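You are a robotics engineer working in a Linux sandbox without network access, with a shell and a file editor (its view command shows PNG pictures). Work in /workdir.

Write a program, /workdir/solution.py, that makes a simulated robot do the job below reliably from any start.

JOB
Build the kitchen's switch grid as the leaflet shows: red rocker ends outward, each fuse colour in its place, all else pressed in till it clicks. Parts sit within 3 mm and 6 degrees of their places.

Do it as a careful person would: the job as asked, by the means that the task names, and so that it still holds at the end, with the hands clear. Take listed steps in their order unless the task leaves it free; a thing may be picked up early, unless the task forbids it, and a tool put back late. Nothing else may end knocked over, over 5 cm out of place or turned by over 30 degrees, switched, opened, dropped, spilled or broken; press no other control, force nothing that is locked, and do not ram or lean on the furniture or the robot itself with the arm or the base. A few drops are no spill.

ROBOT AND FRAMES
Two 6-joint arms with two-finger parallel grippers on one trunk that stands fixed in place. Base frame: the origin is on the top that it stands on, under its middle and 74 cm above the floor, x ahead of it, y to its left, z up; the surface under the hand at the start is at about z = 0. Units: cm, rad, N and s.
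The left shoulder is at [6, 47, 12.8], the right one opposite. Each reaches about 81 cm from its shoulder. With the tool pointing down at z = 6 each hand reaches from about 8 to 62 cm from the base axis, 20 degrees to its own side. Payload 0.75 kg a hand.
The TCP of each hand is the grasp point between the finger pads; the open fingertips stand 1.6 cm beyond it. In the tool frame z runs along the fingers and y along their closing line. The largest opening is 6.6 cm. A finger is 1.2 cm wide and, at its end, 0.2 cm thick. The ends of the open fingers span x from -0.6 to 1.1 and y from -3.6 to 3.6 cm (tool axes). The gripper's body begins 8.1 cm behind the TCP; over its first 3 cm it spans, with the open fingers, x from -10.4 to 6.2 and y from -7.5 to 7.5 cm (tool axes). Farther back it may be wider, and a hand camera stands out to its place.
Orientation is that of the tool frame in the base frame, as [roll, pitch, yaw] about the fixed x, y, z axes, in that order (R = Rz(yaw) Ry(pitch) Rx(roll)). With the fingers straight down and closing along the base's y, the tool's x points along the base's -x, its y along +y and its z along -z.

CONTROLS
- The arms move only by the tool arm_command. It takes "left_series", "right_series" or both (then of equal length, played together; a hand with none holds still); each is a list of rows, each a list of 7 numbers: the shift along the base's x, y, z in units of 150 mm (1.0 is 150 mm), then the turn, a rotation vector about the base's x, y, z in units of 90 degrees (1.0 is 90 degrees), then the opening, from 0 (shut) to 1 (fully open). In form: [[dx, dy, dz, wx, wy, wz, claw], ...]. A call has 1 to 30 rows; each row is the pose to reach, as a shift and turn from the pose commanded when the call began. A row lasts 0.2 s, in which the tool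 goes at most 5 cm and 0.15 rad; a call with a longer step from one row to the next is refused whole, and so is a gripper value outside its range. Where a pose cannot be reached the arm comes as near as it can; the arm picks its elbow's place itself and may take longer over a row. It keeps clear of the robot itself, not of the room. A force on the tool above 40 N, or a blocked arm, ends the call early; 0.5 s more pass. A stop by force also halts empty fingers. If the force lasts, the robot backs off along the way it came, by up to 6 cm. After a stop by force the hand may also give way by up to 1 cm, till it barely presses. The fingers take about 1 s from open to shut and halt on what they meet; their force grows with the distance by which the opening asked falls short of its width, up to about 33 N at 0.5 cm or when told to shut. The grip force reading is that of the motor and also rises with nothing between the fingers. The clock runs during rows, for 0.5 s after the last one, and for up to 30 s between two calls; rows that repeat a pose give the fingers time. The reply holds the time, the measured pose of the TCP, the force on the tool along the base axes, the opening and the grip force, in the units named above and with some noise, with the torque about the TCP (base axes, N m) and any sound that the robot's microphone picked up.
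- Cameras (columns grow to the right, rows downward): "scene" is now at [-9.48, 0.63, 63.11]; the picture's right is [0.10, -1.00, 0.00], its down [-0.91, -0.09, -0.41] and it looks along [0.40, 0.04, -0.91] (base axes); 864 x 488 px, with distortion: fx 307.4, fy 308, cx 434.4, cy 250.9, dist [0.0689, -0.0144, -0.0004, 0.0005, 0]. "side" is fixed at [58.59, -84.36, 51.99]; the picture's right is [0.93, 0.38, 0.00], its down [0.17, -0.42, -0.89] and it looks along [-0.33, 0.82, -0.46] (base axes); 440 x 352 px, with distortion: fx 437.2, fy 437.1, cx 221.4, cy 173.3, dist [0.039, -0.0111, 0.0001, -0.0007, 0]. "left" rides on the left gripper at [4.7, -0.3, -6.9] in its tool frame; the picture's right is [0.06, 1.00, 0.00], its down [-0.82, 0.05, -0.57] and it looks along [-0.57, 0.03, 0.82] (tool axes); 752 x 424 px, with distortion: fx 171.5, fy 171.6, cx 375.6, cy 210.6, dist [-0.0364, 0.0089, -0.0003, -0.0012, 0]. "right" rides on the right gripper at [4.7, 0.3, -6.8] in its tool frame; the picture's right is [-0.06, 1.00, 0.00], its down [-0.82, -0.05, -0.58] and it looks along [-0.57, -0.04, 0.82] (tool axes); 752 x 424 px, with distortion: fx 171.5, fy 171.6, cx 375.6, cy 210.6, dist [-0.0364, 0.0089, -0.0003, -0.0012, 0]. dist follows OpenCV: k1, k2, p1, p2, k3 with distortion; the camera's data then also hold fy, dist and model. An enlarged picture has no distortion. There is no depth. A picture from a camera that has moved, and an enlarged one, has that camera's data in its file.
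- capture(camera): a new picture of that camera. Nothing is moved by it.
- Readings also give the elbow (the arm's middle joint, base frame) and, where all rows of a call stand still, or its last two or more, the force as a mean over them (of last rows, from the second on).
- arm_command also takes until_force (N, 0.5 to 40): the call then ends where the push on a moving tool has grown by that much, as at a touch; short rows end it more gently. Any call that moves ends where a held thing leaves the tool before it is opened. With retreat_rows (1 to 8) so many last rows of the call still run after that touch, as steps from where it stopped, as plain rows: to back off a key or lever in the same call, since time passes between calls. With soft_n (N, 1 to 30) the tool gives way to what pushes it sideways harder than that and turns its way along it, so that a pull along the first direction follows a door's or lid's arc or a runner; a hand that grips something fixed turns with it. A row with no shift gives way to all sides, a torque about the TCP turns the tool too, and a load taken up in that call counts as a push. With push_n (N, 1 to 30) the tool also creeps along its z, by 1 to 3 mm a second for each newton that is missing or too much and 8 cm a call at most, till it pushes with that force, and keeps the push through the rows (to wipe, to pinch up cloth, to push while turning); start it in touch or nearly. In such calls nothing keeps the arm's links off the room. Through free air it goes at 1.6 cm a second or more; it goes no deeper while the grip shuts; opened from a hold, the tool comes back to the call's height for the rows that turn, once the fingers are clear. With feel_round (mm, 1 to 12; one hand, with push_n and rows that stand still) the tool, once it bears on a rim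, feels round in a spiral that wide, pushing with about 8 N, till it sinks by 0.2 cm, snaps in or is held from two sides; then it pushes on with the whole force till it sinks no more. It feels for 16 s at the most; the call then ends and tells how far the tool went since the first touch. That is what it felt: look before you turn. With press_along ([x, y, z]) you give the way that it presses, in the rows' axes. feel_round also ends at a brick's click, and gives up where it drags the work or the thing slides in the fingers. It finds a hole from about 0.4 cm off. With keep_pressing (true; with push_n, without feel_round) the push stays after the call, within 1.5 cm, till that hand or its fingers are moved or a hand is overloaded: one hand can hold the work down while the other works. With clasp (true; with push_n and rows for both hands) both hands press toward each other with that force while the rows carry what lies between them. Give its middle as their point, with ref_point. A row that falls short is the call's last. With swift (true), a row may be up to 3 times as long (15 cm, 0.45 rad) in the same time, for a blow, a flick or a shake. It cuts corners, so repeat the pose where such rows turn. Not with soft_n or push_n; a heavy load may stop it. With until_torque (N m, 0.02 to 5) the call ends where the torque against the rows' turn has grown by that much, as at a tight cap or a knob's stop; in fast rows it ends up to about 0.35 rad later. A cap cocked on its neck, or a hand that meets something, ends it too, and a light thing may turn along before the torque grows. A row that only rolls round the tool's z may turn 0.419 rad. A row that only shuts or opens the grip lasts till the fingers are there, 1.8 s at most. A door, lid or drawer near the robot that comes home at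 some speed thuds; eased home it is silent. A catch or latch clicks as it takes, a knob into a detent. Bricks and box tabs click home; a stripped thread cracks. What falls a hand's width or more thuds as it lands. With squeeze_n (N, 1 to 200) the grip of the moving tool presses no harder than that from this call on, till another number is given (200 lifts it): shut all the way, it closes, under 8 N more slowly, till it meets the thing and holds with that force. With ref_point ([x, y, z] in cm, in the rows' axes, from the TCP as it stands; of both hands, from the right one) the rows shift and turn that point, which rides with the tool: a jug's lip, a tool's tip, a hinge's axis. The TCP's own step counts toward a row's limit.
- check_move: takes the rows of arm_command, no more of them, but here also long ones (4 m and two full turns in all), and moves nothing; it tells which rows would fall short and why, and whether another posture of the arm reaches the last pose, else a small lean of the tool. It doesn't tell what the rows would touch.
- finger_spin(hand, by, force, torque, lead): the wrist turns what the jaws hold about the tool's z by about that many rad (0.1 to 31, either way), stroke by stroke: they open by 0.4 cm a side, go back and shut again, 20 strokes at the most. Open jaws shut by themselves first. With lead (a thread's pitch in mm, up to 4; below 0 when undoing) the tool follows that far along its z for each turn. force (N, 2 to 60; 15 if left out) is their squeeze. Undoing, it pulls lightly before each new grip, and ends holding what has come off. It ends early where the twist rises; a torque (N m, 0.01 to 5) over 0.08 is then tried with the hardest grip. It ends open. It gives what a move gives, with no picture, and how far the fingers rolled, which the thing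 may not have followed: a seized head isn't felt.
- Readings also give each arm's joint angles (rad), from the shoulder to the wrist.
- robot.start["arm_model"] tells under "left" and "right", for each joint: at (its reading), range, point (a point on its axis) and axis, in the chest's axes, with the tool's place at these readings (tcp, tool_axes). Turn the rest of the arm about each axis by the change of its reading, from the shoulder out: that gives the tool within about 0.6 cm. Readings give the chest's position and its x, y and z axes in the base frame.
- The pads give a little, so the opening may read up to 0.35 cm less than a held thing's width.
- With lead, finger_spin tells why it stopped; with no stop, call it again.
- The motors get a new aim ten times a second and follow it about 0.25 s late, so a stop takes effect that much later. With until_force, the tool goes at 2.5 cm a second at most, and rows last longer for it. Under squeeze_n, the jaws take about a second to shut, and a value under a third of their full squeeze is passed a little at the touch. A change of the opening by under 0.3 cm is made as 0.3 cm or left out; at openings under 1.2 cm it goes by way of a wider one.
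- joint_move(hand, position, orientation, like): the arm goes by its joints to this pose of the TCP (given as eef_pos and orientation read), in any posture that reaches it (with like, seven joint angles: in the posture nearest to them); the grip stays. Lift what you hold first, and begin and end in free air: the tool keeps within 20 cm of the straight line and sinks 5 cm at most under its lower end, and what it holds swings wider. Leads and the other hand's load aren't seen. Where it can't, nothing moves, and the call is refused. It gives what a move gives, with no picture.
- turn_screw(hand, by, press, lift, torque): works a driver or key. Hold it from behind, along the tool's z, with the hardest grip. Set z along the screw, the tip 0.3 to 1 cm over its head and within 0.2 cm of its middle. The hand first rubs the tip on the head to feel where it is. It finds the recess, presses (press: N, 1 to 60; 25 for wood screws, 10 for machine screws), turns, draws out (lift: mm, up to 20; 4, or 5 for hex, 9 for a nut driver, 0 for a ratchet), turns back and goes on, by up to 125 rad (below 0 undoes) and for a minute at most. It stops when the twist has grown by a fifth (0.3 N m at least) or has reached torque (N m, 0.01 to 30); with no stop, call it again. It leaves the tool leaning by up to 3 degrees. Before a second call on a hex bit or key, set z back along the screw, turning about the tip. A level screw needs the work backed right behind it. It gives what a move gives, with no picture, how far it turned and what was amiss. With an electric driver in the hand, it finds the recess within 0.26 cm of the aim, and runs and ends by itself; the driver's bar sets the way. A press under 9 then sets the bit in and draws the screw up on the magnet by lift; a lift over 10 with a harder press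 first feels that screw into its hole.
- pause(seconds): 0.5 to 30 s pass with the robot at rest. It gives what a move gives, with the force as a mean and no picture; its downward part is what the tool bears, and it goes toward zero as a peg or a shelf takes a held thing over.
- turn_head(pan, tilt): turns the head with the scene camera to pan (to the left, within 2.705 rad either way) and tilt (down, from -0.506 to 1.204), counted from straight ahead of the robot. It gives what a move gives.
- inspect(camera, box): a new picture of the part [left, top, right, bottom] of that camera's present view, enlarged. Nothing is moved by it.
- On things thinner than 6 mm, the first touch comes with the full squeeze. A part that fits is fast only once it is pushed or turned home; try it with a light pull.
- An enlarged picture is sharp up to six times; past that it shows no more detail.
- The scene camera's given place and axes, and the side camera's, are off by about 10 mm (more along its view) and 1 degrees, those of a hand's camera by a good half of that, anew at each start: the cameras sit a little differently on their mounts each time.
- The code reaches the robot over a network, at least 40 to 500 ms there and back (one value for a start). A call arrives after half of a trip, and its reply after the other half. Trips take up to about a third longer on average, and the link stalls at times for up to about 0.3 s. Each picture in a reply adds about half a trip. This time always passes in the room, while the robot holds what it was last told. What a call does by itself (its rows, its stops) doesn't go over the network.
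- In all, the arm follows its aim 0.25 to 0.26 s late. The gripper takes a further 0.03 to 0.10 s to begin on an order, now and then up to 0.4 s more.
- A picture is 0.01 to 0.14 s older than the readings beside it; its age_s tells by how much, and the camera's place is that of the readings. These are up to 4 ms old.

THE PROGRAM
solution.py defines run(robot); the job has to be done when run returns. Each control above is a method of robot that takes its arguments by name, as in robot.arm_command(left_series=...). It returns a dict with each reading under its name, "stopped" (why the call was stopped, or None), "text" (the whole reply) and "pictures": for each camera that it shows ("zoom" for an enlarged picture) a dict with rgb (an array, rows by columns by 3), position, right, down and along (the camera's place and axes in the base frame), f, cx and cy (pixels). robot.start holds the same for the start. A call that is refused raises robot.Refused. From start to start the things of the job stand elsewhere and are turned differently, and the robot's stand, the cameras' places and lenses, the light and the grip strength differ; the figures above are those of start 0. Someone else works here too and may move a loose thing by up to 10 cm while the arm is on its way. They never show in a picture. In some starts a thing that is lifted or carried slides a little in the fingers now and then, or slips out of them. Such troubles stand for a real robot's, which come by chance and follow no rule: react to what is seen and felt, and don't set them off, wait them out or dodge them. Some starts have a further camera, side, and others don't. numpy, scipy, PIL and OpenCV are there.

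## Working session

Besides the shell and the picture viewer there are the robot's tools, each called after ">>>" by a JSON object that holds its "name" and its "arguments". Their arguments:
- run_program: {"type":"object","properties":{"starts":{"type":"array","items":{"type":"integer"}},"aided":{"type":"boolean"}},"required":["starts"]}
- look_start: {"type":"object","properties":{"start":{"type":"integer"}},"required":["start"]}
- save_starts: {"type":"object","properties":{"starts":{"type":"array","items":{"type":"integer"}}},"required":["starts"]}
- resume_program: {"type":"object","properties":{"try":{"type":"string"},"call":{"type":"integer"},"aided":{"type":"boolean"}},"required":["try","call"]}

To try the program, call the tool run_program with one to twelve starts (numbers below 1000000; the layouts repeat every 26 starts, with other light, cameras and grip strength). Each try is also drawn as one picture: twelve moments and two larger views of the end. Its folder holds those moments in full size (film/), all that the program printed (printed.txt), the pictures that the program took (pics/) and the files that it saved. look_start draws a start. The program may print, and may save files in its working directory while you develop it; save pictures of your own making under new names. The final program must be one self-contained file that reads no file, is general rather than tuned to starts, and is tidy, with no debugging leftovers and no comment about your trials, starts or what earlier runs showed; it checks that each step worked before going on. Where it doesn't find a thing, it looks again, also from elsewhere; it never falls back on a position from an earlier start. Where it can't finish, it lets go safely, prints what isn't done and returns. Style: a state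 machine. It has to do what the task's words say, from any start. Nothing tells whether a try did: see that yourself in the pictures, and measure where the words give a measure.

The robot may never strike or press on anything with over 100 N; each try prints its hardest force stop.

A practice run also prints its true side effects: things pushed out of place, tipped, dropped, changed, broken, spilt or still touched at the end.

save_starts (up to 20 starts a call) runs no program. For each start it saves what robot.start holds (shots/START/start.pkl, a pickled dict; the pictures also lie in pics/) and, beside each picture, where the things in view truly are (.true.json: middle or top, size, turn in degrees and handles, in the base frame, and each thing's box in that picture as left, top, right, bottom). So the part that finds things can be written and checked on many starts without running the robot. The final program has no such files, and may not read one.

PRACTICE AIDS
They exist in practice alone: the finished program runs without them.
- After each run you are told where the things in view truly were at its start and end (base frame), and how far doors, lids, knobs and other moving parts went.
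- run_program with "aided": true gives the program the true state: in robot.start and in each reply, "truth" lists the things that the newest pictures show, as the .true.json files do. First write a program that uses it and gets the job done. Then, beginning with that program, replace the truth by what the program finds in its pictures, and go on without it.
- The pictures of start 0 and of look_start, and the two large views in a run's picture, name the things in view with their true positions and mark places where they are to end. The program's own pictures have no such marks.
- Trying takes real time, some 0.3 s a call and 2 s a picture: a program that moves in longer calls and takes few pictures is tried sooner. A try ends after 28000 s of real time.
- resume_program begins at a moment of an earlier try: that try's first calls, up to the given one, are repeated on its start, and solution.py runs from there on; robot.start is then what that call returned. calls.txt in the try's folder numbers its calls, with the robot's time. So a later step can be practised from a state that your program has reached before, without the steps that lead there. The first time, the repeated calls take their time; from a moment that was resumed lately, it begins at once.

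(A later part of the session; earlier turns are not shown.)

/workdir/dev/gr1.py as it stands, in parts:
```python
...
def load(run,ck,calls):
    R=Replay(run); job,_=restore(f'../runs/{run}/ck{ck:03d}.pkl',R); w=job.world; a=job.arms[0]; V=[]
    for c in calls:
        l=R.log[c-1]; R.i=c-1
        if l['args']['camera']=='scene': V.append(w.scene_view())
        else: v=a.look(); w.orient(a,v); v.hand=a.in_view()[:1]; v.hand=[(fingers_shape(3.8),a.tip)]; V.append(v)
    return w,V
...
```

```bash
cd /workdir; grep -v '^ *$' runs/011_start9/printed.txt | grep -v '^  [a-z ]\{10\} \[' | cut -c1-200
```

```text
[0 0s] begin
switch board [34.22 29.64 -0.  ] -90.1 0.48
frame [39.77 29.68  2.9 ] -90.0 0.51
housing [30.9   3.42  0.  ] -87.9 0.59
fuse board [ 34.33 -22.31  -0.  ] -90.0 0.54
plate [ 40.59 -22.32   2.7 ] -90.0 0.51
[14 5s] calibrate
fingers right [ 0.76 -0.29 -0.75] [0.58, 0.57, 0.59]
    orient right blur 47 tries 0 sup 0.66 n 299 [ -2.5  -2.4   0.  -43.7  -3.6  43.3]
    orient right blur 11 tries 0 sup 0.65 n 385 [-1.1  1.6 -0.1 -4.1  1.4 -1.5]
    orient right blur 8 tries 0 sup 0.63 n 397 [-0.3 -0.4 -0.6 -3.8 -1.1 -0.4]
    orient right blur 5 tries 0 sup 0.61 n 228 [-0.1  0.4  0.3 -2.5  0.5  0.5]
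fingers left [ 0.79 -0.77 -1.58] [0.64, 0.64, 0.64]
    orient left blur 48 tries 0 sup 0.55 n 244 [ -3.6   2.4  -0.4  53.4 -32.8 -50. ]
    orient left blur 11 tries 0 sup 0.57 n 359 [-1.5 -1.1 -1.4  3.5 -0.1 -1.6]
    orient left blur 9 tries 0 sup 0.60 n 419 [ 0.4  0.9 -0.  -1.4  2.6 -2.1]
    orient left blur 5 tries 0 sup 0.55 n 285 [-0.8  1.3  0.  -3.   0.9 -1.5]
[31 44s] choose
[31 44s] approach
  PLAN left grommet [29.  26.6  2. ] tilt 0 w2.6 slant 0 -> 0 seat [30.8  6.8  1.9] cost 0.0
    orient left blur 8 tries 0 sup 0.52 n 187 [-0.1  0.4  0.1 -2.5 -0.1 -3.4]
    examine grommet q1.39 sup0.60 tilt 0 False [-0.8 -0.3 -0.  -0.  -0.   0.3]
[33 48s] grasp
    width 2.42 of 2.60 [-0.9 -0.1 -2.2  0.4  0.3  0. ]
[36 52s] line_up
    orient left blur 8 tries 0 sup 0.53 n 91 [-0.4 -0.1 -0.6 -0.2 -1.  -0. ]
    hold sup 0.73 n 85 [ 0.2  0.1 -0.3 -0.  -0.5  0.1]
    housing sup 0.54 n 133 [-0.  0.  0.  0.  0. -0.]
    over [-0.7  5.6 -0.6 -0.5 -0.2 -0.3]
[41 57s] insert
    enter [ 2.8 -1.9  6.3 -0.3 -0.3 -0.1] [ 0.6 -0.2  8.1]
    wiggle [ 2.7 -1.9  6.4 -0.1 -0.4  0. ] [ 4.8 -4.7  5.7]
    wiggle [ 2.6 -1.7  6.3  0.1 -0.4  0.2] [ 2.9 -3.7  7.2]
    wiggle [ 0.3 -1.4  1.5  0.5  0.1 -0.1] [ 2.8 -4.1  3.5]
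    push 3 [ 0.3 -1.4  1.5  0.1 -0.2 -0.1] [ 2.5 -5.2  3.7] 2.42
    push 8 [ 0.2 -1.4  1.3 -0.1 -0.2 -0.1] [ 1.6 -4.   9.6] 2.42
    push 13 [ 0.1 -1.1  1.2  0.  -0.1 -0. ] [ 0.4 -2.1 14.1] 2.42
    push 18 [ 0.2 -0.8  1.   0.1 -0.  -0.1] [ 2.2 -2.1 21.3] 2.42
    push 23 [ 0.4 -0.9  0.   0.1 -0.1 -0.1] [-0.2 -2.  25.2] 2.42
    push 28 [ 0.4 -1.  -0.1  0.1 -0.1 -0.1] [ 2.3 -4.  31.9] 2.42
[54 74s] press
    orient left blur 8 tries 0 sup 0.60 n 158 [-0.5  0.4 -0.2 -2.5 -3.5  0.1]
    push 3 [-2.2  1.3  0.2  0.2  0.4  0.1] [-0.4  1.1  9.5] 0.0
    push 8 [-2.1  1.2  0.2  0.4  0.3 -0. ] [-4.8  8.7 13.3] 0.0
    push 13 [-2.1  1.2  0.1  0.4  0.3 -0.1] [-2.4  3.4 17.8] 0.0
    push 18 [-2.   1.1  0.1  0.3  0.2 -0.2] [-0.8  0.8 24.3] 0.0
    push 23 [-2.   1.  -0.   0.3  0.2 -0. ] [-2.4  0.9 31.9] 0.0
    push 28 [-2.   0.9 -0.1  0.3  0.2 -0. ] [-2.4  2.8 38.4] 0.0
[67 87s] check_seat
    orient left blur 6 tries 0 sup 0.68 n 207 [-0.4 -0.  -0.4 -0.3 -3.4  0.1]
[68 87s] choose
[68 87s] approach
  PLAN left frame [39.8 29.7  2.5] tilt 0 w2.1 slant 0 -> 0 seat [30.9  3.4  6.3] cost 0.2
    orient left blur 8 tries 0 sup 0.51 n 343 [ 1.  -0.2  0.8 -0.6  3.1 -2.8]
[70 89s] grasp
    width 2.03 of 2.10 [-0.5 -1.2 -2.9 -0.1  0.4  0. ]
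[75 95s] line_up
    orient left blur 3 tries 0 sup 0.63 n 100 [-0.4 -0.3  0.1 -3.8 -1.6  3.6]
    housing sup 0.49 n 155 [ 0.2 -0.1 -0.  -0.   0.  -0.1]
    orient left blur 4 tries 0 sup 0.56 n 56 [-0.2  0.3  0.7 -0.5  0.6  0.3]
    hold sup 0.51 n 259 [-0.1  0.4 -0.1  0.4  0.1  0.1]
    over [ 5.3  3.2 12.8  0.   0.3  0.8]
    orient left blur 4 tries 0 sup 0.58 n 43 [ 0.2  0.1  0.7 -1.3  0.3 -0.8]
    hold sup 0.46 n 258 [-0.   0.1 -0.   0.   0.  -0. ]
    over [ 0.5  0.9  0.1 -0.1 -0.1  0.1]
[82 100s] insert
    enter [-0.2 -0.4  5.4  0.   0.1  0.1] [ 1.1 -0.8  1.2]
    push 3 [-0.2 -0.3  1.2 -0.2  0.   0.1] [ 2.7 -4.1 11.3] 2.03
    push 8 [-0.1 -0.2  1.1 -0.3 -0.1  0.1] [-1.9  2.9 12.3] 2.03
    push 13 [ 0.1 -0.4  0.6  0.1 -0.1 -0.1] [-3.1  3.7 17.5] 2.03
    push 18 [-0.  -0.8 -0.2  0.  -0.  -0. ] [ 2.7 -5.5 23.4] 2.03
    push 23 [ 0.  -0.9 -0.3 -0.2 -0.2 -0. ] [ 1.5 -5.3 30.6] 2.03
    push 28 [-0.  -0.9 -0.4 -0.2 -0.2 -0. ] [-1.7  1.1 34.6] 2.03
[92 111s] press
    orient left blur 7 tries 2 sup 0.37 n 152 [ 0.2  0.8 -0.  -1.4  2.3  1.3]
    push 3 [-0.6  0.4  1.2  0.1 -0.1 -0. ] [ 0.3 -0.2  2. ] 0.0
    push 8 [-0.8  0.8  0.4  0.1  0.  -0.1] [-3.1  4.1  6.7] 0.0
    push 13 [-0.8  0.7  0.4  0.1  0.  -0.1] [-2.1  3.2 13. ] 0.0
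    push 18 [-0.8  0.6  0.3  0.1  0.  -0.1] [-2.2  2.  18.7] 0.0
    push 23 [-0.8  0.6  0.2  0.1 -0.1 -0.1] [ 1.4 -3.4 29.5] 0.0
    push 28 [-0.8  0.6  0.2  0.  -0.1 -0.1] [-0.2  0.6 32.2] 0.0
[104 123s] check_seat
    orient left blur 5 tries 0 sup 0.41 n 221 [ 0.3  0.9 -0.  -5.6  1.1  0.6]
[105 123s] choose
[105 123s] approach
  PLAN left switch [37.1 43.7  2.4] tilt 12 w3.4 slant -12 -> 0 seat [34.1  2.1  6.3] cost 0.3
    orient left blur 9 tries 0 sup 0.80 n 63 [-0.   0.   0.1  0.8 -0.4 -2.5]
    examine switch q1.45 sup0.73 tilt 3 True [ 1.5  1.  -4.  13.3 -7.3 -0.9]
[108 129s] choose
[108 129s] approach
  PLAN left switch [37.3 43.9  2. ] tilt 3 w3.4 slant 3 -> 0 seat [34.1  2.1  6.3] cost 0.1
    orient left blur 10 tries 0 sup 0.94 n 47 [-0.1  0.  -0.1  0.6  0.3 -2. ]
    examine switch q1.21 sup0.47 tilt 1 True [-0.   0.1 -0.7 -2.9 -0.1 -0.3]
[110 132s] grasp
    width 3.90 of 3.40 [ 0.1 -0.7 -0.4 -0.1  0.4 -0.1]
[114 137s] approach
  PLAN left switch [37.3 43.9  1.9] tilt 1 w3.4 slant 1 -> 0 seat [34.1  2.1  6.3] cost 0.1
    orient left blur 10 tries 0 sup 0.94 n 48 [-0.1  0.  -0.1  0.6  0.3 -2. ]
    examine switch q1.25 sup0.51 tilt 0 True [ 3.2  0.4 -0.1 -0.3 -0.2  0.4]
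[116 139s] grasp
    width 4.49 of 3.40 [-0.8  0.3 -2.4  0.   0.5 -0.1]
[120 144s] approach
  PLAN left switch [37.6 43.9  1.9] tilt 0 w3.4 slant 0 -> 0 seat [34.1  2.1  6.3] cost 0.1
    orient left blur 10 tries 0 sup 0.94 n 47 [-0.2  0.3 -0.1  0.9  0.1 -2.3]
    examine switch q1.24 sup0.51 tilt 0 True [-0.6 -0.2  0.1  0.   0.  -0.3]
[122 146s] grasp
    width 3.28 of 3.40 [ 0.1  0.4 -0.3 -0.1  0.1 -0. ]
[127 151s] line_up
    orient left blur 6 tries 0 sup 0.43 n 195 [-0.4  0.7 -0.2 -4.4 -1.9 -0.2]
    hold sup 0.47 n 243 [-1.5  0.   0.6  0.2  1.6 -0. ]
    housing sup 0.42 n 394 [ 0.  -0.1  0.1  0.   0.  -0. ]
    over [-0.7 -3.  18.6  0.8 -0.3 -0. ]
    orient left blur 5 tries 0 sup 0.47 n 194 [-0.5  0.3  0.3 -4.1 -2.7  0.6]
    hold sup 0.45 n 244 [ 0.2  0.1  0.5 -0.3 -0.3  0. ]
    housing sup 0.46 n 340 [ 0.  -0.1  0.   0.1  0.1  0.1]
    over [ 1.3  1.6 -1.9 -0.3 -0.2 -0. ]
[137 162s] insert
    enter [-0.2 -0.1 19.2 -0.2  0.  -0.1] [ 0.1 -1.7  1.5]
    push 3 [-0.4 -0.   6.3 -0.3 -0.2  0. ] [ 1.6 -2.2 11.5] 3.28
    push 8 [-0.3 -0.2  5.1 -0.3 -0.2  0. ] [-1.1  1.6 15.6] 3.28
    push 13 [-0.2 -0.3 -1.4  0.2  0.  -0.1] [-1.  -0.3 18.2] 3.28
    push 18 [-0.2 -0.3 -1.4  0.2  0.  -0.1] [ 1.9 -4.7 19.9] 3.28
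    push 23 [-0.2 -0.3 -1.5  0.2  0.  -0.1] [ 2.2 -4.  24.8] 3.28
    push 28 [-0.1 -0.3 -1.6  0.2 -0.1 -0.1] [ 3.2 -8.1 33.1] 3.28
[147 172s] press
    orient left blur 6 tries 2 sup 0.40 n 178 [-0.7 -0.1 -0.1  0.3 -4.4 -0.8]
    push 3 [-1.1  0.4 -0.1 -0.1 -0.1 -0.1] [ 0.7 -0.8  6.3] 0.0
    push 8 [-1.1  0.4 -0.1 -0.1 -0.1 -0.1] [-1.3 -0.7  9.1] 0.0
    push 13 [-1.1  0.3 -0.2 -0.1 -0.1 -0.1] [ 0.1 -1.  17.6] 0.0
    push 18 [-1.2  0.4 -0.3 -0.  -0.2 -0.2] [-2.9  2.7 19.8] 0.0
    push 23 [-1.1  0.3 -0.3  0.1 -0.3 -0.3] [-2.3  2.7 28.4] 0.0
    push 28 [-1.   0.3 -0.5  0.  -0.2 -0.3] [-4.3  4.  29.2] 0.0
[160 185s] check_seat
    orient left blur 5 tries 0 sup 0.44 n 213 [-0.4  0.6 -0.1 -4.3 -2.1  0.9]
[161 185s] choose
[161 185s] approach
  PLAN left switch [27.4 16.6  2. ] tilt 71 w4.6 slant 30 -> -42 spot [29.  22.   3.6] cost 3.7
    orient left blur 10 tries 0 sup 0.52 n 113 [-1.3 -2.1 -0.7  7.2  6.6 -2.1]
    examine switch q1.20 sup0.59 tilt 70 True [-2.2 -1.5 -1.7  0.6  0.1  0.3]
[163 189s] grasp
    width 4.49 of 4.60 [-0.3 -0.3 -0.6  0.2  0.2 -0.2]
[168 195s] set_down
    orient left blur 8 tries 0 sup 0.46 n 110 [-1.3  1.9  0.1  1.5 -0.1 -0.2]
    hold sup 0.66 n 156 [-0.8  0.1 -2.  -0.7  0.9  0. ]
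    down [ 0.3  0.6 -0.7  0.2  0.2  0.2] [-0.6 -0.9  3.1]
[174 201s] choose
[174 201s] approach
  PLAN left switch [29.  22.1  3.2] tilt 0 w3.4 slant 0 -> 0 seat [34.   4.9  6.3] cost 0.2
    orient left blur 6 tries 0 sup 0.57 n 115 [ 1.2 -2.3 -2.7  1.9 -5.   1.4]
    examine switch q1.23 sup0.45 tilt 0 True [ 1.  -2.1 -2.2 -0.6 -0.7  0.4]
[177 207s] grasp
    width 4.49 of 3.40 [-0.7  0.2 -1.9 -0.1  0.1 -0. ]
[181 212s] approach
  PLAN left switch [29.1 21.8  3. ] tilt 0 w3.4 slant 0 -> 0 seat [34.   4.9  6.3] cost 0.2
    orient left blur 6 tries 0 sup 0.59 n 112 [ 1.1 -1.5 -1.9  1.5 -3.1  2.1]
    examine switch q1.23 sup0.45 tilt 0 True [ 0.2 -0.2 -0.3  0.1  0.1  0.4]
[183 214s] grasp
    width 3.86 of 3.40 [ 0.   0.4  0.5  0.   0.1 -0.2]
[188 220s] approach
  PLAN left switch [29.1 21.8  2.9] tilt 0 w3.4 slant 0 -> 0 seat [34.   4.9  6.3] cost 0.2
    orient left blur 6 tries 0 sup 0.57 n 112 [ 0.9 -1.3 -1.8  1.5 -2.8  1.4]
    examine switch q1.21 sup0.44 tilt 0 True [ 1.  -2.3 -0.   0.1 -0.1 -0.3]
[190 222s] grasp
    width 3.28 of 3.40 [ 2.6 -1.4  3.8 -0.6 -0.4  0.4]
[195 227s] line_up
    orient left blur 7 tries 0 sup 0.50 n 210 [-1.2  0.7  0.3 -3.7 -2.4 -1.3]
    hold sup 0.37 n 243 [-0.3  0.2  0.1 -0.9  0.9  0.2]
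    housing sup 0.51 n 388 [-0.   0.  -0.   0.   0.1 -0. ]
    over [-0.2  0.4 12.7 -1.   0.8 -0.7]
[200 234s] insert
    enter [ 0.   0.2 20.9  0.   0.1  0.2] [0.6 1.2 4.7]
    push 3 [ 0.   1.   5.8 -0.1  0.1  0.2] [-0.6  1.2 13.1] 3.28
    push 8 [-0.3  1.2  4.7 -0.3 -0.2  0.1] [ 0.2 -0.3 19.4] 3.28
    push 13 [-0.1  1.   0.9 -0.1 -0.2  0. ] [-1.8  3.9 18.2] 3.28
    push 18 [ 0.1  0.6 -1.8  0.5  0.1  0.1] [-4.   4.5 22.4] 3.28
    push 23 [ 0.1  0.6 -2.   0.2 -0.1  0. ] [ 4.2 -6.2 28.1] 3.28
    push 28 [ 0.1  0.6 -2.1  0.2 -0.1  0. ] [-2.6  2.9 26.9] 3.28
[210 244s] press
    orient left blur 6 tries 0 sup 0.49 n 176 [-0.6  0.2  0.3 -2.7 -4.1  3. ]
    push 3 [-1.4  3.2  0.   0.2  0.2  0.2] [-1.6  0.9  1.1] 0.0
    push 8 [-1.4  3.2 -0.1  0.5  0.3  0.2] [-4.2  5.9  5.8] 0.0
    push 13 [-1.4  3.1 -0.2  0.5  0.3  0.2] [-0.1 -0.8 15.7] 0.0
    push 18 [-1.4  3.1 -0.3  0.4  0.2  0.1] [-2.4  4.7 20. ] 0.0
    push 23 [-1.4  3.1 -0.3  0.4  0.2  0.1] [-1.6  0.9 29.4] 0.0
    push 28 [-1.3  3.1 -0.4  0.4  0.2  0.1] [-0.4 -0.2 36.7] 0.0
[223 257s] check_seat
    orient left blur 5 tries 0 sup 0.50 n 225 [-0.5  0.   0.3 -1.7 -1.7  0.6]
[224 257s] choose
[224 257s] approach
  PLAN right holder [35.4 -7.5  1.8] tilt 0 w2.5 slant 7 -> 7 seat [27.8  4.7  6.3] cost 0.2
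    orient right blur 11 tries 0 sup 0.50 n 144 [ 0.1  1.   0.3 -5.4 -2.7  0. ]
    examine holder q1.35 sup0.61 tilt 0 True [ 0.2  0.4 -0.6 -0.9 -0.5 -0.1]
[227 263s] grasp
    width 2.46 of 2.55 [ 0.6 -0.  -0.6 -0.   0.1 -0.2]
[230 267s] line_up
    orient right blur 7 tries 0 sup 0.41 n 198 [-0.4 -0.5 -0.6  1.5 -0.2  2.8]
    hold sup 0.51 n 221 [-1.6  0.   0.8 -0.4  0.2 -0. ]
    housing sup 0.38 n 375 [-0.   0.1  0.   0.1  0.  -0.1]
    over [-3.8  1.8 17.6  0.2  0.2  0.9]
[235 272s] insert
    enter [ 2.4  0.2 23.5  0.6 -0.3 -0.3] [ 2.6  4.1 11.1]
    wiggle [ 2.2  0.  23.5  0.8 -0.7  0.2] [-1.6 -4.3  5.5]
    wiggle [ 1.6 -0.6 23.4  0.5 -0.4  0.1] [-4.3 -7.9  4.9]
    wiggle [-0.3  0.7 18.   0.4 -0.2  0.3] [-3.7 -6.9  0.5]
    push 3 [-0.6  0.9  5.1  0.5 -0.2 -0. ] [ 0.7  3.2 11.8] 2.46
    push 8 [-0.5  0.9  4.4  0.5 -0.2  0.1] [-3.9 -5.2 13.4] 2.46
    push 13 [-0.5  1.   3.1  0.5 -0.2  0.3] [-0.8  2.4 19.7] 2.46
    push 18 [-0.6  1.3 -0.5  0.2 -0.1  0.2] [-2.2 -0.3 23.9] 2.46
    push 23 [-0.6  1.3 -0.6  0.2 -0.1  0.2] [-1.2  2.  24.5] 2.46
    push 28 [-0.6  1.3 -0.7  0.2 -0.1  0.2] [-0.2  1.7 30.8] 2.46
[248 290s] press
    orient right blur 7 tries 2 sup 0.37 n 177 [-0.1  0.2 -0.3 -0.4 -2.1  1.1]
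    push 3 [ 0.6  0.9  0.2 -0.   0.  -0. ] [ 2.7  4.  11.1] 0.0
    push 8 [ 0.6  0.9  0.2 -0.   0.  -0. ] [ 2.7  5.7 11. ] 0.0
    push 13 [ 0.5  0.9  0.1 -0.   0.  -0. ] [-0.4 -0.1 14.7] 0.0
    push 18 [ 0.5  0.9  0.1 -0.2  0.1  0.1] [ 0.5  2.3 20.4] 0.0
    push 23 [ 0.5  1.  -0.  -0.2  0.1  0.1] [ 3.4  6.1 28.4] 0.0
    push 28 [ 0.4  1.  -0.1 -0.2  0.1  0.1] [ 3.8  9.7 35.3] 0.0
[260 303s] check_seat
    orient right blur 5 tries 0 sup 0.44 n 210 [ 0.1 -0.4 -0.2  5.  -0.6  1.7]
[261 303s] choose
[261 303s] approach
  PLAN right red fuse [24.9 -9.1  0.9] tilt 78 w2.0 slant -19 -> -7 spot [ 15.  -12.    0.7] cost 7.0
    orient right blur 9 tries 0 sup 0.56 n 111 [-0.7  0.6  0.4 -5.2 -2.2 -2.1]
    examine red fuse q1.02 sup0.26 tilt 107 False [  1.3  -1.2 -11.1 -34.7  -4.   -0.1]
[263 308s] choose
TROUBLE no red fuse can be taken
[263 308s] recover
  follow housing [ 0.05 -0.03 -0.    0.    0.   -0.  ] 0.5
  follow plate [ 0.01  0.    0.   -0.   -0.    0.  ] 0.55
[273 313s] choose
[273 313s] approach
  PLAN right red fuse [24.8 -9.1  0.9] tilt 79 w2.0 slant 25 -> 14 spot [ 15.  -16.    0.7] cost 7.1
    orient right blur 11 tries 0 sup 0.61 n 59 [ 0.5 -0.1 -0.3 -4.5  2.5 -3.4]
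    examine red fuse q1.02 sup0.33 tilt 85 True [-0.3  2.2 -5.5 -5.4 -2.5 -2.1]
[275 326s] grasp
    width 1.87 of 2.00 [ 0.3 -1.6 -1.1 -0.4 -0.  -0.3]
```

View /workdir/runs/011_start9/film.png

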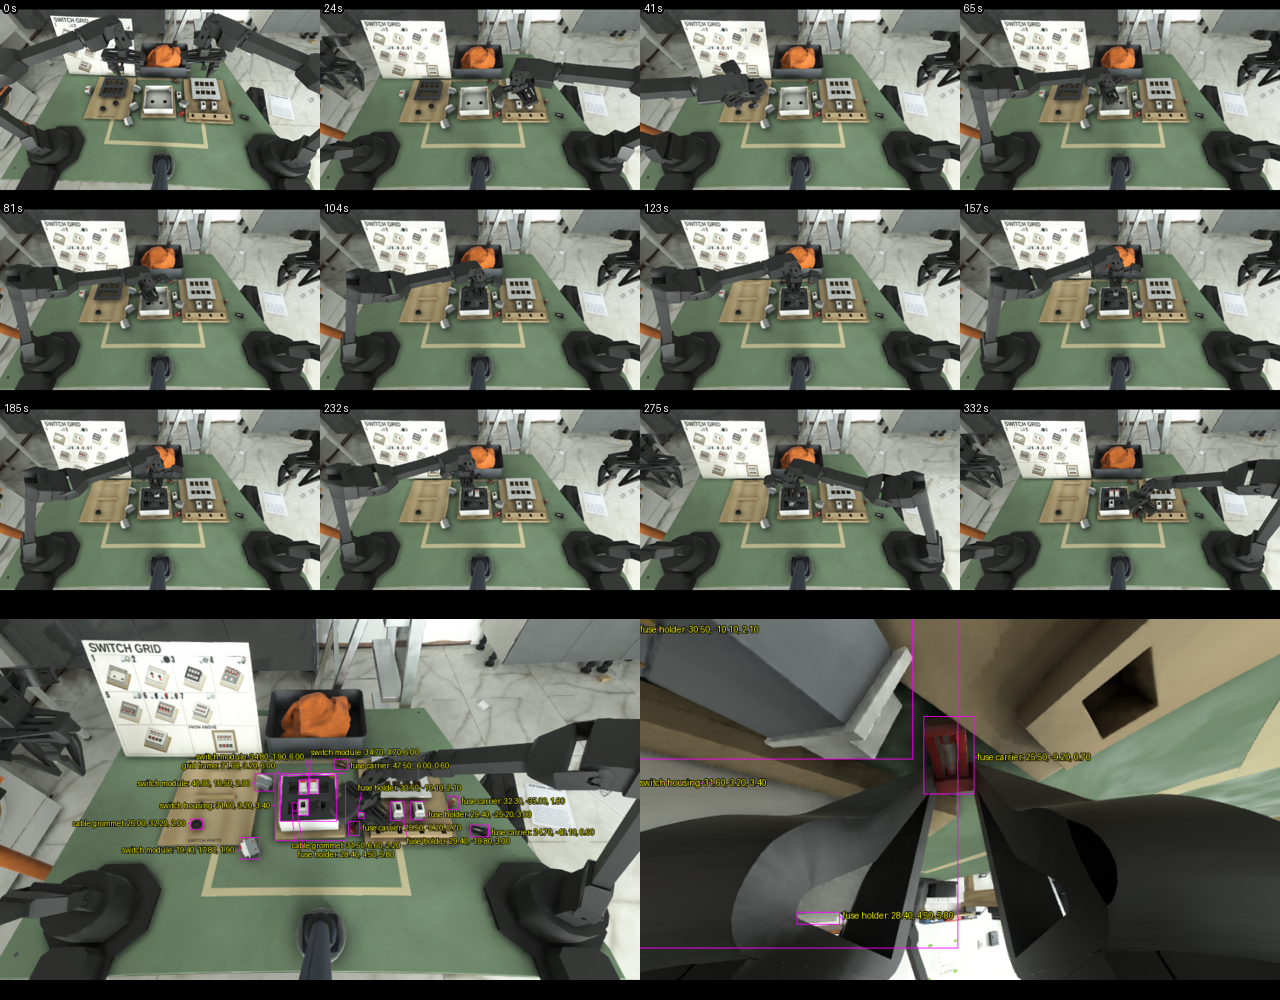

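```bash
cd /workdir; cat > dev/t1.py <<'E'
import pickle,sys,re,collections
for run in sys.argv[1:]:
    d=pickle.load(open(f'runs/{run}/log.pkl','rb'))
    c=collections.Counter()
    for i,l in enumerate(d['log']):
        for line in l['reply']['text'].split('\n'):
            c[re.sub(r'-?[\d.]+','N',line)[:160]]+=1
    for k,v in c.items(): print(v,k)
    print(d['log'][140]['reply'].keys())
    print(d['log'][140]['reply']['text'])
E
python dev/t1.py 011_start9; cat runs/011_start9/calls.txt | sed -n 136,146p | cut -c1-200; ls runs/011_start9 | head -80 | tr '\n' ' '
```

```text
221 time_s: N
221 left_eef_pos: [N, N, N]
221 left_orientation: [N, N, N]
221 left_ft_force: [N, N, N]
221 left_moment: [N, N, N]
221 left_grip_width: N
221 left_gripper_force: N
221 left_joint angles: [N, N, N, N, N, N, N]
221 left_elbow: [N, N, N]
221 right_eef_pos: [N, N, N]
221 right_orientation: [N, N, N]
221 right_ft_force: [N, N, N]
221 right_moment: [N, N, N]
221 right_grip_width: N
221 right_gripper_force: N
221 right_joint angles: [N, N, N, N, N, N, N]
221 right_elbow: [N, N, N]
173 left joints allow a turn about the tool's z of: [N, N]
221 chest position: [N, N, N]
221 chest axes: [[N, N, N], [N, N, N], [N, N, N]]
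221 head pan, tilt: [N, N]
47 right joints allow a turn about the tool's z of: [N, N]
59 N times; it has an f, cx and cy of its own
22 left_mean force: [N, N, N]
22 right_mean force: [N, N, N]
5 heard: snap
dict_keys(['stopped', 'text', 'time_s', 'left_eef_pos', 'left_orientation', 'left_ft_force', 'left_moment', 'left_grip_width', 'left_gripper_force', 'left_joint angles', 'left_elbow', 'right_eef_pos', 'right_orientation', 'right_ft_force', 'right_moment', 'right_grip_width', 'right_gripper_force', 'right_joint angles', 'right_elbow', "left joints allow a turn about the tool's z of", 'chest position', 'chest axes', 'head pan, tilt', 'heard', 'pictures'])
time_s: 166.0
left_eef_pos: [34.6, 1.66, 8.46]
left_orientation: [-3.094, 0.052, 1.655]
left_ft_force: [-1.0, -0.3, 18.2]
left_moment: [0.2, -0.05, 0.09]
left_grip_width: 3.28
left_gripper_force: 33.4
left_joint angles: [0.984, 0.677, 0.0, 1.031, 0.066, 1.412, -0.515]
left_elbow: [18.99, 27.51, 32.48]
right_eef_pos: [24.47, -45.08, 25.98]
right_orientation: [3.103, 0.033, 3.112]
right_ft_force: [1.1, -1.2, 0.0]
right_moment: [0.02, 0.04, -0.02]
right_grip_width: 6.59
right_gripper_force: 0.0
right_joint angles: [0.066, -0.59, 0.0, 1.997, 0.037, 1.7, 0.099]
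right_elbow: [-5.7, -47.8, 41.0]
left joints allow a turn about the tool's z of: [2.443, -3.491]
chest position: [-0.01, 0.0, 12.78]
chest axes: [[1.0, 0.0, 0.0002], [0.0, 1.0, 0.0], [-0.0002, 0.0, 1.0]]
head pan, tilt: [0.002, 1.0]
heard: snap
136 160.9 s arm_command
137 161.8 s arm_command
138 162.9 s arm_command
139 164.2 s arm_command
140 165.1 s arm_command
141 166.0 s arm_command
142 166.9 s arm_command
143 167.8 s arm_command
144 168.7 s arm_command
145 169.8 s arm_command
146 170.9 s arm_command
calls.txt ck031.pkl ck036.pkl ck068.pkl ck075.pkl ck105.pkl ck108.pkl ck127.pkl ck161.pkl ck174.pkl ck195.pkl ck224.pkl ck230.pkl ck261.pkl ck263.pkl ck273.pkl d033_examine.jpg d038_hold.jpg d059_press.jpg d068_seated.jpg d079_hold.jpg d082_hold.jpg d096_press.jpg d105_seated.jpg d108_examine.jpg d110_examine.jpg d116_examine.jpg d122_examine.jpg d130_hold.jpg d134_hold.jpg d152_press.jpg d161_seated.jpg d163_examine.jpg d170_hold.jpg d177_examine.jpg d183_examine.jpg d190_examine.jpg d197_hold.jpg d215_press.jpg d224_seated.jpg d227_examine.jpg d232_hold.jpg d252_press.jpg d261_seated.jpg d263_examine.jpg d275_examine.jpg film film.png log.pkl pics printed.txt solution.py 
```

```bash
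cd /workdir; for s in 0; do grep -v '^ *$' runs/011_start$s/printed.txt | grep -v '^  [a-z ]\{10\} \[' | grep -v orient | cut -c1-200 | tail -n +9; done
```

```text
fingers left [ 0.15 -0.05 -0.1 ] [0.47, 0.47, 0.47]
[31 45s] choose
[31 45s] approach
  PLAN left grommet [27.4 25.   2. ] tilt 0 w2.6 slant 7 -> 7 seat [26.3 -5.6  1.9] cost 0.2
    examine grommet q1.43 sup0.70 tilt 0 False [-0.3  0.2 -0.2 -0.   0.  -0.3]
[33 49s] grasp
    width 2.45 of 2.60 [ 0.  -0.7 -1.3  0.   0.3  0. ]
[36 53s] line_up
    hold sup 0.36 n 86 [-0.4 -0.   0.2  0.2  0.  -0. ]
    housing sup 0.67 n 87 [ 0.  0.  0. -0. -0. -0.]
    over [-1.3 -1.7  6.3  0.1  0.3  0.3]
[39 56s] insert
    enter [ 0.4 -0.   2.1 -0.2 -0.1 -0.1] [ 1.  -0.5  8. ]
    push 3 [ 0.4 -0.5  2.1 -0.3 -0.  -0.1] [ 0.7  1.7 10.1] 2.45
    push 8 [ 0.5 -0.8  1.9 -0.3 -0.   0.2] [-0.4  1.1 16.8] 2.45
    push 13 [ 0.6 -0.7  1.7 -0.1 -0.2  0.1] [ 1.4 -0.7 21.4] 2.45
    push 18 [ 0.3 -0.4  0.7 -0.1 -0.   0.2] [-0.9  0.7 27.4] 2.45
    push 23 [ 0.3 -0.4  0.7 -0.2  0.1  0.1] [-1.4  3.8 34. ] 2.45
[48 65s] press
    push 3 [-1.5  2.4  1.   0.3  0.3  0. ] [-2.6  5.1 10. ] 0.0
    push 8 [-1.5  2.3  0.9  0.4  0.3  0. ] [-5.4 12.1 14.8] 0.0
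    push 13 [-1.4  2.2  0.9  0.7  0.4 -0. ] [-5.3  9.9 19.2] 0.0
    push 18 [-1.5  2.1  0.8  0.7  0.4 -0. ] [-0.4 -0.8 28. ] 0.0
    push 23 [-1.5  2.   0.8  0.6  0.3 -0. ] [ 0.6 -3.1 36. ] 0.0
[60 77s] check_seat
[61 77s] choose
[61 77s] approach
  PLAN left frame [39.2 25.2  2.5] tilt 0 w2.1 slant 0 -> 0 seat [25.  -2.4  6.3] cost 0.4
[63 81s] grasp
    width 2.04 of 2.10 [-0.6 -0.3 -2.5  0.2  0.5 -0.2]
[66 84s] line_up
    housing sup 0.50 n 134 [ 0.4  0.1  0.1 -0.   0.  -0.3]
    hold sup 0.56 n 278 [ 0.3  0.2  0.3  0.4  0.2 -0.1]
    over [-2.7 -0.   7.6  0.4  0.5 -0.4]
    hold sup 0.43 n 277 [ 0.  -0.4  0.  -0.3 -0.   0. ]
    over [-0.1  0.  -1.6  0.2 -0.3  0.3]
[74 93s] insert
    enter [ 0.6 -0.1  8.5 -0.1  0.  -0. ] [ 0.2 -2.6  1.6]
    push 3 [ 0.5  0.2  2.1 -0.2  0.  -0.1] [0.1 1.  4.3] 2.04
    push 8 [ 0.6  0.1  1.7 -0.2 -0.1 -0.2] [-2.3  5.3 10.5] 2.04
    push 13 [ 0.7 -0.1  1.6 -0.2 -0.1 -0.2] [-1.3  1.3 18. ] 2.04
    push 18 [ 0.2 -0.2  0.3 -0.1  0.  -0.2] [-3.4  6.  22.5] 2.04
    push 23 [ 0.2 -0.2  0.3 -0.1  0.  -0.1] [ 0.  -1.6 28.9] 2.04
    push 28 [ 0.2 -0.3  0.2 -0.1 -0.1 -0.3] [-1.3  0.2 34.7] 2.04
[84 103s] press
    push 3 [-0.5  0.8  0.5  0.   0.1  0. ] [ 1.4 -4.   9.8] 0.0
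    push 8 [-0.6  0.8  0.5  0.   0.1  0. ] [-1.6  4.3  9.2] 0.0
    push 13 [-0.6  0.7  0.5  0.   0.1  0. ] [-0.6  1.7 17.7] 0.0
    push 18 [-0.7  0.7  0.4  0.2  0.1  0. ] [-3.9  8.3 21.7] 0.0
    push 23 [-0.7  0.7  0.5  0.3  0.2 -0.1] [-0.2  0.6 33.3] 0.0
[96 115s] check_seat
[97 115s] choose
[97 115s] approach
  PLAN left switch [25.5 19.1  2.5] tilt 87 w3.4 slant 59 -> -28 seat [21.6 -2.3  6.3] cost 2.8
    examine switch q1.20 sup0.46 tilt 87 True [ 0.7 -0.5 -0.4  0.5  0.6  0.4]
[99 121s] grasp
    width 3.26 of 3.40 [ 1.1 -0.4 -0.2  0.2  0.   0. ]
[103 126s] line_up
    hold sup 0.49 n 133 [-1.8 -0.3  0.5  2.3 -4.6  2.3]
    housing sup 0.47 n 400 [ 0.   0.   0.1  0.   0.1 -0.1]
    over [-1.6  4.  11.8  5.6 -0.9 -0.4]
[109 134s] insert
    enter [ 1.4 -4.2 26.4 -1.1 -0.8 -0.2] [ 2.6 -4.7 13.4]
    wiggle [ 1.9 -4.5 25.3 -0.7 -0.8 -0. ] [  4.6 -10.8   8.2]
    wiggle [ 1.3 -3.5 25.2 -0.9 -0.7 -0.4] [  4.3 -11.3   9. ]
    wiggle [ 1.5 -3.6 24.8 -0.8 -0.9 -0.5] [  4.2 -11.7   8.1]
    wiggle [ 1.7 -4.  23.6 -0.6 -0.8 -0.4] [  3.2 -10.7   8.6]
TROUBLE the switch does not go in
[114 145s] recover
  follow housing [ 0.03  0.06 -0.   -0.    0.   -0.  ] 0.47
  follow plate [ 0.01  0.    0.   -0.   -0.    0.  ] 0.5
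[125 152s] replan
[125 152s] set_down
    hold sup 0.31 n 137 [-1.1  0.4  0.8 -2.4 -0.8 -1. ]
    down [ 1.4  0.9  3.1  0.  -0.1  0.1] [ 2.4  0.4 11.8]
[132 170s] choose
[132 170s] approach
  PLAN left switch [25.1 20.1  3.2] tilt 0 w3.4 slant 0 -> 0 seat [22.7 -4.8  6.3] cost 0.5
    examine holder q0.96 sup0.36 tilt 30 False [  12.5   -5.8    3.7  -35.7  -29.2 -166.9]
[135 176s] choose
[135 176s] approach
  PLAN left switch [44.9 12.1  1.9] tilt 86 w3.4 slant 53 -> -35 seat [21.6 -2.3  6.3] cost 4.0
    examine switch q1.42 sup0.71 tilt 81 True [ 0.3  0.1 -0.5  1.7  4.4  1.3]
TROUBLE the switch is not where it was
[138 182s] recover
  follow housing [ 0.   -0.01  0.    0.   -0.   -0.  ] 0.47
  follow plate [-0. -0. -0. -0.  0.  0.] 0.5
[148 186s] choose
[148 186s] approach
  PLAN left switch [25.9 19.2  3.7] tilt 17 w3.4 slant -34 -> -35 seat [21.6 -2.3  6.3] cost 3.0
    examine switch q1.27 sup0.57 tilt 1 True [ 1.6 -0.5 -4.8 17.6 -6.1  3.6]
[150 200s] choose
[150 200s] approach
  PLAN left switch [26.1 19.3  3.2] tilt 1 w3.4 slant 1 -> 0 seat [22.7 -4.9  6.3] cost 0.5
    examine switch q1.14 sup0.45 tilt 1 True [ 0.2 -0.1 -0.6 -0.4  0.3 -0.1]
[152 205s] grasp
    width 3.91 of 3.40 [-0.  -1.6 -1.2 -0.1  0.3  0.1]
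[156 212s] approach
  PLAN left switch [26.1 19.3  3.2] tilt 1 w3.4 slant 1 -> 0 seat [22.7 -4.9  6.3] cost 0.5
    examine switch q1.07 sup0.39 tilt 0 True [-1.4 -3.3 -0.2 -1.2 -1.5 -0.8]
[158 213s] grasp
    width 3.29 of 3.40 [ 1.2 -1.  -1.   0.  -0.1  0.1]
[161 217s] line_up
    hold sup 0.38 n 241 [ 2.   0.   1.1  0.2 -0.8  0.1]
    housing sup 0.42 n 401 [-0.  -0.1  0.1  0.  -0.  -0.1]
    over [ 0.9  3.3 10.7 -1.8 -0.3  0. ]
    hold sup 0.36 n 241 [-0.1  0.   0.  -0.   0.1 -0.3]
    housing sup 0.42 n 378 [ 0.  -0.   0.1  0.   0.  -0.2]
    over [ 0.5 -0.6 -4.1 -0.1 -0.1  0.3]
[170 226s] insert
    enter [ 0.3 -0.1 19.7 -0.   0.   0. ] [ 2.5 -5.8  1.7]
    push 3 [ 0.2 -0.1  7.7 -0.6 -0.3 -0. ] [ 0.  -1.4 10.3] 3.29
    push 8 [ 0.1 -0.4  6.5 -0.6 -0.3 -0. ] [-1.   2.6 15.3] 3.29
    push 13 [ 0.  -0.2  5.5 -0.6 -0.3 -0. ] [ 0.5 -3.7 23.2] 3.29
    push 18 [-0.1 -0.2  5.5 -0.6 -0.3 -0. ] [-2.5  5.9 24. ] 3.29
    push 23 [-0.1 -0.2 -0.8 -0.2 -0.  -0.1] [-0.1 -0.8 28.6] 3.29
    push 28 [-0.2 -0.2 -0.8 -0.2 -0.  -0.1] [-1.8  6.2 31. ] 3.29
[180 237s] press
    push 3 [-0.4  1.   0.1  0.1  0.   0.1] [ 0.6 -2.4  5.7] 0.0
    push 8 [-0.5  1.1  0.1  0.1  0.   0.2] [-1.6  3.9  7.2] 0.0
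    push 13 [-0.5  1.   0.1  0.2  0.   0.1] [-3.   6.  12.7] 0.0
    push 18 [-0.6  1.1  0.1  0.2  0.   0. ] [ 0.2  0.2 23.2] 0.0
    push 23 [-0.6  0.9  0.   0.2  0.  -0.1] [ 0.2 -2.1 30. ] 0.0
    push 28 [-0.8  0.9  0.   0.1  0.   0. ] [-1.6  4.3 34.8] 0.0
[193 250s] check_seat
[194 250s] choose
[194 250s] approach
  PLAN left switch [44.9 12.1  2. ] tilt 86 w3.4 slant 53 -> -35 seat [21.6 -2.3  6.3] cost 4.0
    examine switch q1.34 sup0.60 tilt 83 True [ 0.4 -0.2 -0.8  0.9  3.2  0.5]
TROUBLE the switch is not where it was
```

```bash
cd /workdir
for s in 1 11; do grep -v '^ *$' runs/011_start$s/printed.txt | grep -v '^  [a-z ]\{10\} \[' | cut -c1-170 | tail -n +19 | head -75; echo; done
```

```text
[31 40s] approach
  PLAN left grommet [37.3 43.8  1.9] tilt 0 w2.6 slant 0 -> 0 seat [22.6  7.3  1.9] cost 0.0
    orient left blur 11 tries 2 sup 0.38 n 344 [-1.3  0.4 -1.2 -0.1  3.7 -0.3]
    examine grommet q1.33 sup0.65 tilt 0 False [-0.4 -0.1  0.4 -0.  -0.  -0. ]
[33 45s] grasp
    width 2.45 of 2.60 [-0.4 -0.4 -1.  -0.3  0.  -0.5]
[36 49s] line_up
    orient left blur 6 tries 2 sup 0.28 n 312 [-0.2  0.4  0.3 -3.7  0.3 -0.4]
    hold sup 0.29 n 80 [-0.1 -0.1 -0.2 -0.1  0.   0. ]
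    housing sup 0.37 n 401 [-0.  -0.1  0.1 -0.  -0.  -0. ]
    over [-2.8 -1.3  6.1  0.   0.  -0.4]
[41 54s] insert
    enter [-0.1  0.8  2.2 -0.2 -0.1  0.2] [-0.4 -1.4 10.1]
    push 3 [ 0.1  0.3  2.3 -0.3 -0.1 -0.2] [-2.7  4.3 10.5] 2.42
    push 8 [ 0.2  0.3  2.1 -0.3 -0.  -0.2] [-2.5  5.9 16.6] 2.42
    push 13 [ 0.3  0.2  2.1 -0.2 -0.   0.2] [-0.7  1.9 22.3] 2.42
    push 18 [ 0.1  0.7  1.  -0.1  0.  -0. ] [-2.   3.7 25.6] 2.42
    push 23 [ 0.2  0.7  0.9 -0.1  0.  -0. ] [-2.1  1.7 29.7] 2.42
    push 28 [ 0.1  0.6  0.4 -0.2  0.1 -0. ] [-0.1  1.4 34.8] 2.42
[51 62s] press
    orient left blur 6 tries 0 sup 0.41 n 288 [-0.3 -0.1  0.  -2.8 -1.5 -0.4]
    push 3 [-0.9  1.2  0.6  0.3  0.3  0.1] [0.5 0.4 9.2] 0.0
    push 8 [-0.9  1.2  0.6  0.3  0.3  0.1] [-0.4  4.6 13.1] 0.0
    push 13 [-0.9  1.2  0.6  0.3  0.3  0.1] [-1.1  2.  17.2] 0.0
    push 18 [-0.9  1.2  0.6  0.2  0.3  0.1] [-1.4  2.  27.7] 0.0
    push 23 [-0.8  1.2  0.6  0.2  0.3  0.1] [-1.6  3.9 34.4] 0.0
[62 71s] check_seat
    orient left blur 5 tries 2 sup 0.33 n 282 [ 1.  -0.9  0.4  5.1  9.9  2.7]
[63 71s] choose
[63 71s] approach
  PLAN left frame [38.4 33.6  2.5] tilt 0 w2.1 slant 0 -> 0 seat [26.   7.2  6.3] cost 0.3
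    orient left blur 8 tries 0 sup 0.42 n 361 [ 0.1  0.8  0.1 -1.7  1.4 -1. ]
[65 74s] grasp
    width 2.05 of 2.10 [-0.1  0.9 -1.9  0.3  0.1  0.2]
[68 76s] line_up
   TEXT left joints allow a turn about the tool's z of: [2.793, -3.142] | stopped in row 5 (left hand): the held thing left the tool; the commanded pose is now the measur
TROUBLE the left arm was stopped: stopped in row 5 (left hand): the held thing left the tool; the commanded pose is now the measured one
[69 78s] recover
  follow housing [ 0.01  0.01 -0.    0.    0.   -0.  ] 0.56
  follow plate [ 0.02 -0.   -0.    0.   -0.    0.  ] 0.55
[79 81s] choose
TROUBLE no frame can be taken
[79 81s] recover
  follow housing [-0.  0.  0. -0.  0. -0.] 0.55
  follow plate [-0.  0.  0. -0.  0.  0.] 0.55
[87 81s] choose
TROUBLE no frame can be taken

[41 57s] choose
[41 57s] approach
  PLAN left grommet [22.8 32.6  2. ] tilt 0 w2.6 slant 0 -> 0 seat [28.7 -1.1  1.9] cost 0.0
    orient left blur 75 tries 5 sup 0.43 n 169 [ 14.8  -7.5   3.8  -1.  -27.8 -71.3]
    examine grommet q1.15 sup0.45 tilt 0 False [-0.   0.2 -0.1 -0.   0.   1.7]
[43 73s] grasp
    width 2.43 of 2.60 [ 0.2 -0.5  0.2  0.   0.2  0.3]
[46 79s] line_up
    orient left blur 22 tries 2 sup 0.17 n 286 [ 2.6 -1.1 -1.3  3.  -2.3 -0.1]
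    hold sup 0.20 n 78 [ 1.9  2.6  0.7  1.2 -1.   0. ]
    housing sup 0.35 n 127 [-1.1 -0.6  0.2 -0.   0.   0.2]
    over [ 2.4  0.3  7.6  0.1 -0.1 -0.6]
    orient left blur 23 tries 2 sup 0.15 n 274 [ 2.7 -0.7 -1.2  3.3 -2.  -0.1]
    hold sup 0.15 n 77 [ 1.5  1.9  0.5  0.6 -0.5 -0. ]
    housing sup 0.36 n 116 [-1.1 -1.3  0.1 -0.   0.   0.2]
    over [ 1.4  1.   2.  -0.2 -0.   0.1]
    orient left blur 23 tries 2 sup 0.15 n 278 [ 2.9 -0.7 -1.4  3.  -2.   0.1]
    hold sup 0.18 n 78 [ 1.7  2.6  0.7  0.9 -1.1  0. ]
    housing sup 0.33 n 117 [-1.1 -1.2  0.3 -0.   0.   0.2]
    over [ 1.5 -0.   2.  -0.3 -0.   0. ]
    orient left blur 23 tries 2 sup 0.16 n 274 [ 2.3 -0.7 -1.3  2.8 -2.6 -0.4]
    hold sup 0.17 n 78 [ 1.7  2.6  0.7  0.7 -1.1  0. ]
    housing sup 0.33 n 118 [-0.7 -1.2  0.2 -0.   0.   0.2]
    over [ 1.5 -0.7  2.  -0.6 -0.1  0.1]
[63 98s] insert
    enter [ 0.8 -0.7 11.3 -0.5 -0.2  0.2] [ 1.1 -0.8 20.5]
    wiggle [ 0.9 -1.5 11.6 -0.3 -0.2  0.3] [ 4.  -4.4 15.4]
    wiggle [ 0.9 -1.9 11.6 -0.6 -0.4  0.2] [ 3.8 -4.1 14.7]
    wiggle [ 1.1 -2.4 11.3 -0.7 -0.4  0.2] [ 3.  -5.8 13.8]
    wiggle [ 0.9 -2.7 11.2 -0.7 -0.5  0.2] [ 4.1 -5.9 13. ]
TROUBLE the grommet does not go in
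[68 110s] recover
  follow housing [-0.    0.01 -0.   -0.   -0.    0.  ] 0.64
  follow frame [-0. -0. -0. -0.  0. -0.] 0.6
  follow plate [-0.  0. -0.  0.  0.  0.] 0.41
[79 114s] replan
[79 114s] line_up
    orient left blur 22 tries 2 sup 0.18 n 283 [ 2.9 -1.  -1.2  3.5 -1.7  0.1]
    hold sup 0.17 n 77 [ 1.1  2.3  0.5  0.4 -0.2  0. ]
    housing sup 0.36 n 123 [-1.4 -0.9  0.1 -0.   0.   0.1]
    over [ 4.4  2.1  6.1  0.1  0.1 -0.1]
    orient left blur 23 tries 2 sup 0.15 n 278 [ 2.5 -0.8 -1.1  3.5 -1.8 -0.1]
    hold sup 0.16 n 79 [ 1.8  2.2  0.8  1.3 -0.9  0. ]
    housing sup 0.34 n 121 [-0.9 -1.1  0.1 -0.   0.   0.2]
    over [ 3.5  2.8  1.8  0.2 -0.2  0.3]
    orient left blur 23 tries 2 sup 0.17 n 272 [ 2.5 -0.9 -1.2  2.2 -3.4  0.3]
    hold sup 0.15 n 78 [ 1.8  2.6  0.5  1.3 -1.4  0. ]
    housing sup 0.34 n 118 [-1.  -0.9  0.  -0.   0.   0.1]
    over [ 2.7  0.3  1.7 -0.2 -0.1  0.2]
    orient left blur 23 tries 2 sup 0.16 n 271 [ 2.4 -0.8 -1.3  1.3 -5.3 -0.4]
    hold sup 0.16 n 78 [ 1.7  2.6  0.8  0.7 -1.4  0. ]
    housing sup 0.35 n 117 [-1.1 -1.2  0.  -0.   0.   0.2]
    over [ 1.9 -0.7  1.8 -0.4 -0.1  0. ]
[96 148s] insert
    enter [-0.1 -0.5 11.1 -0.3 -0.1 -0.2] [ 0.4  2.2 17.6]
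    wiggle [ 0.1 -1.6 11.3 -0.4 -0.3  0. ] [ 3.2 -1.  13.7]
    wiggle [-0.  -2.2 11.2 -0.6 -0.4 -0.2] [ 1.9 -2.5 13.3]
    wiggle [-0.  -2.8 11.  -0.9 -0.5 -0.4] [ 2.7 -2.1 13. ]
    wiggle [-0.3 -2.9 11.  -0.9 -0.5 -0.4] [ 3.9 -2.3 13.2]
TROUBLE the grommet does not go in
```

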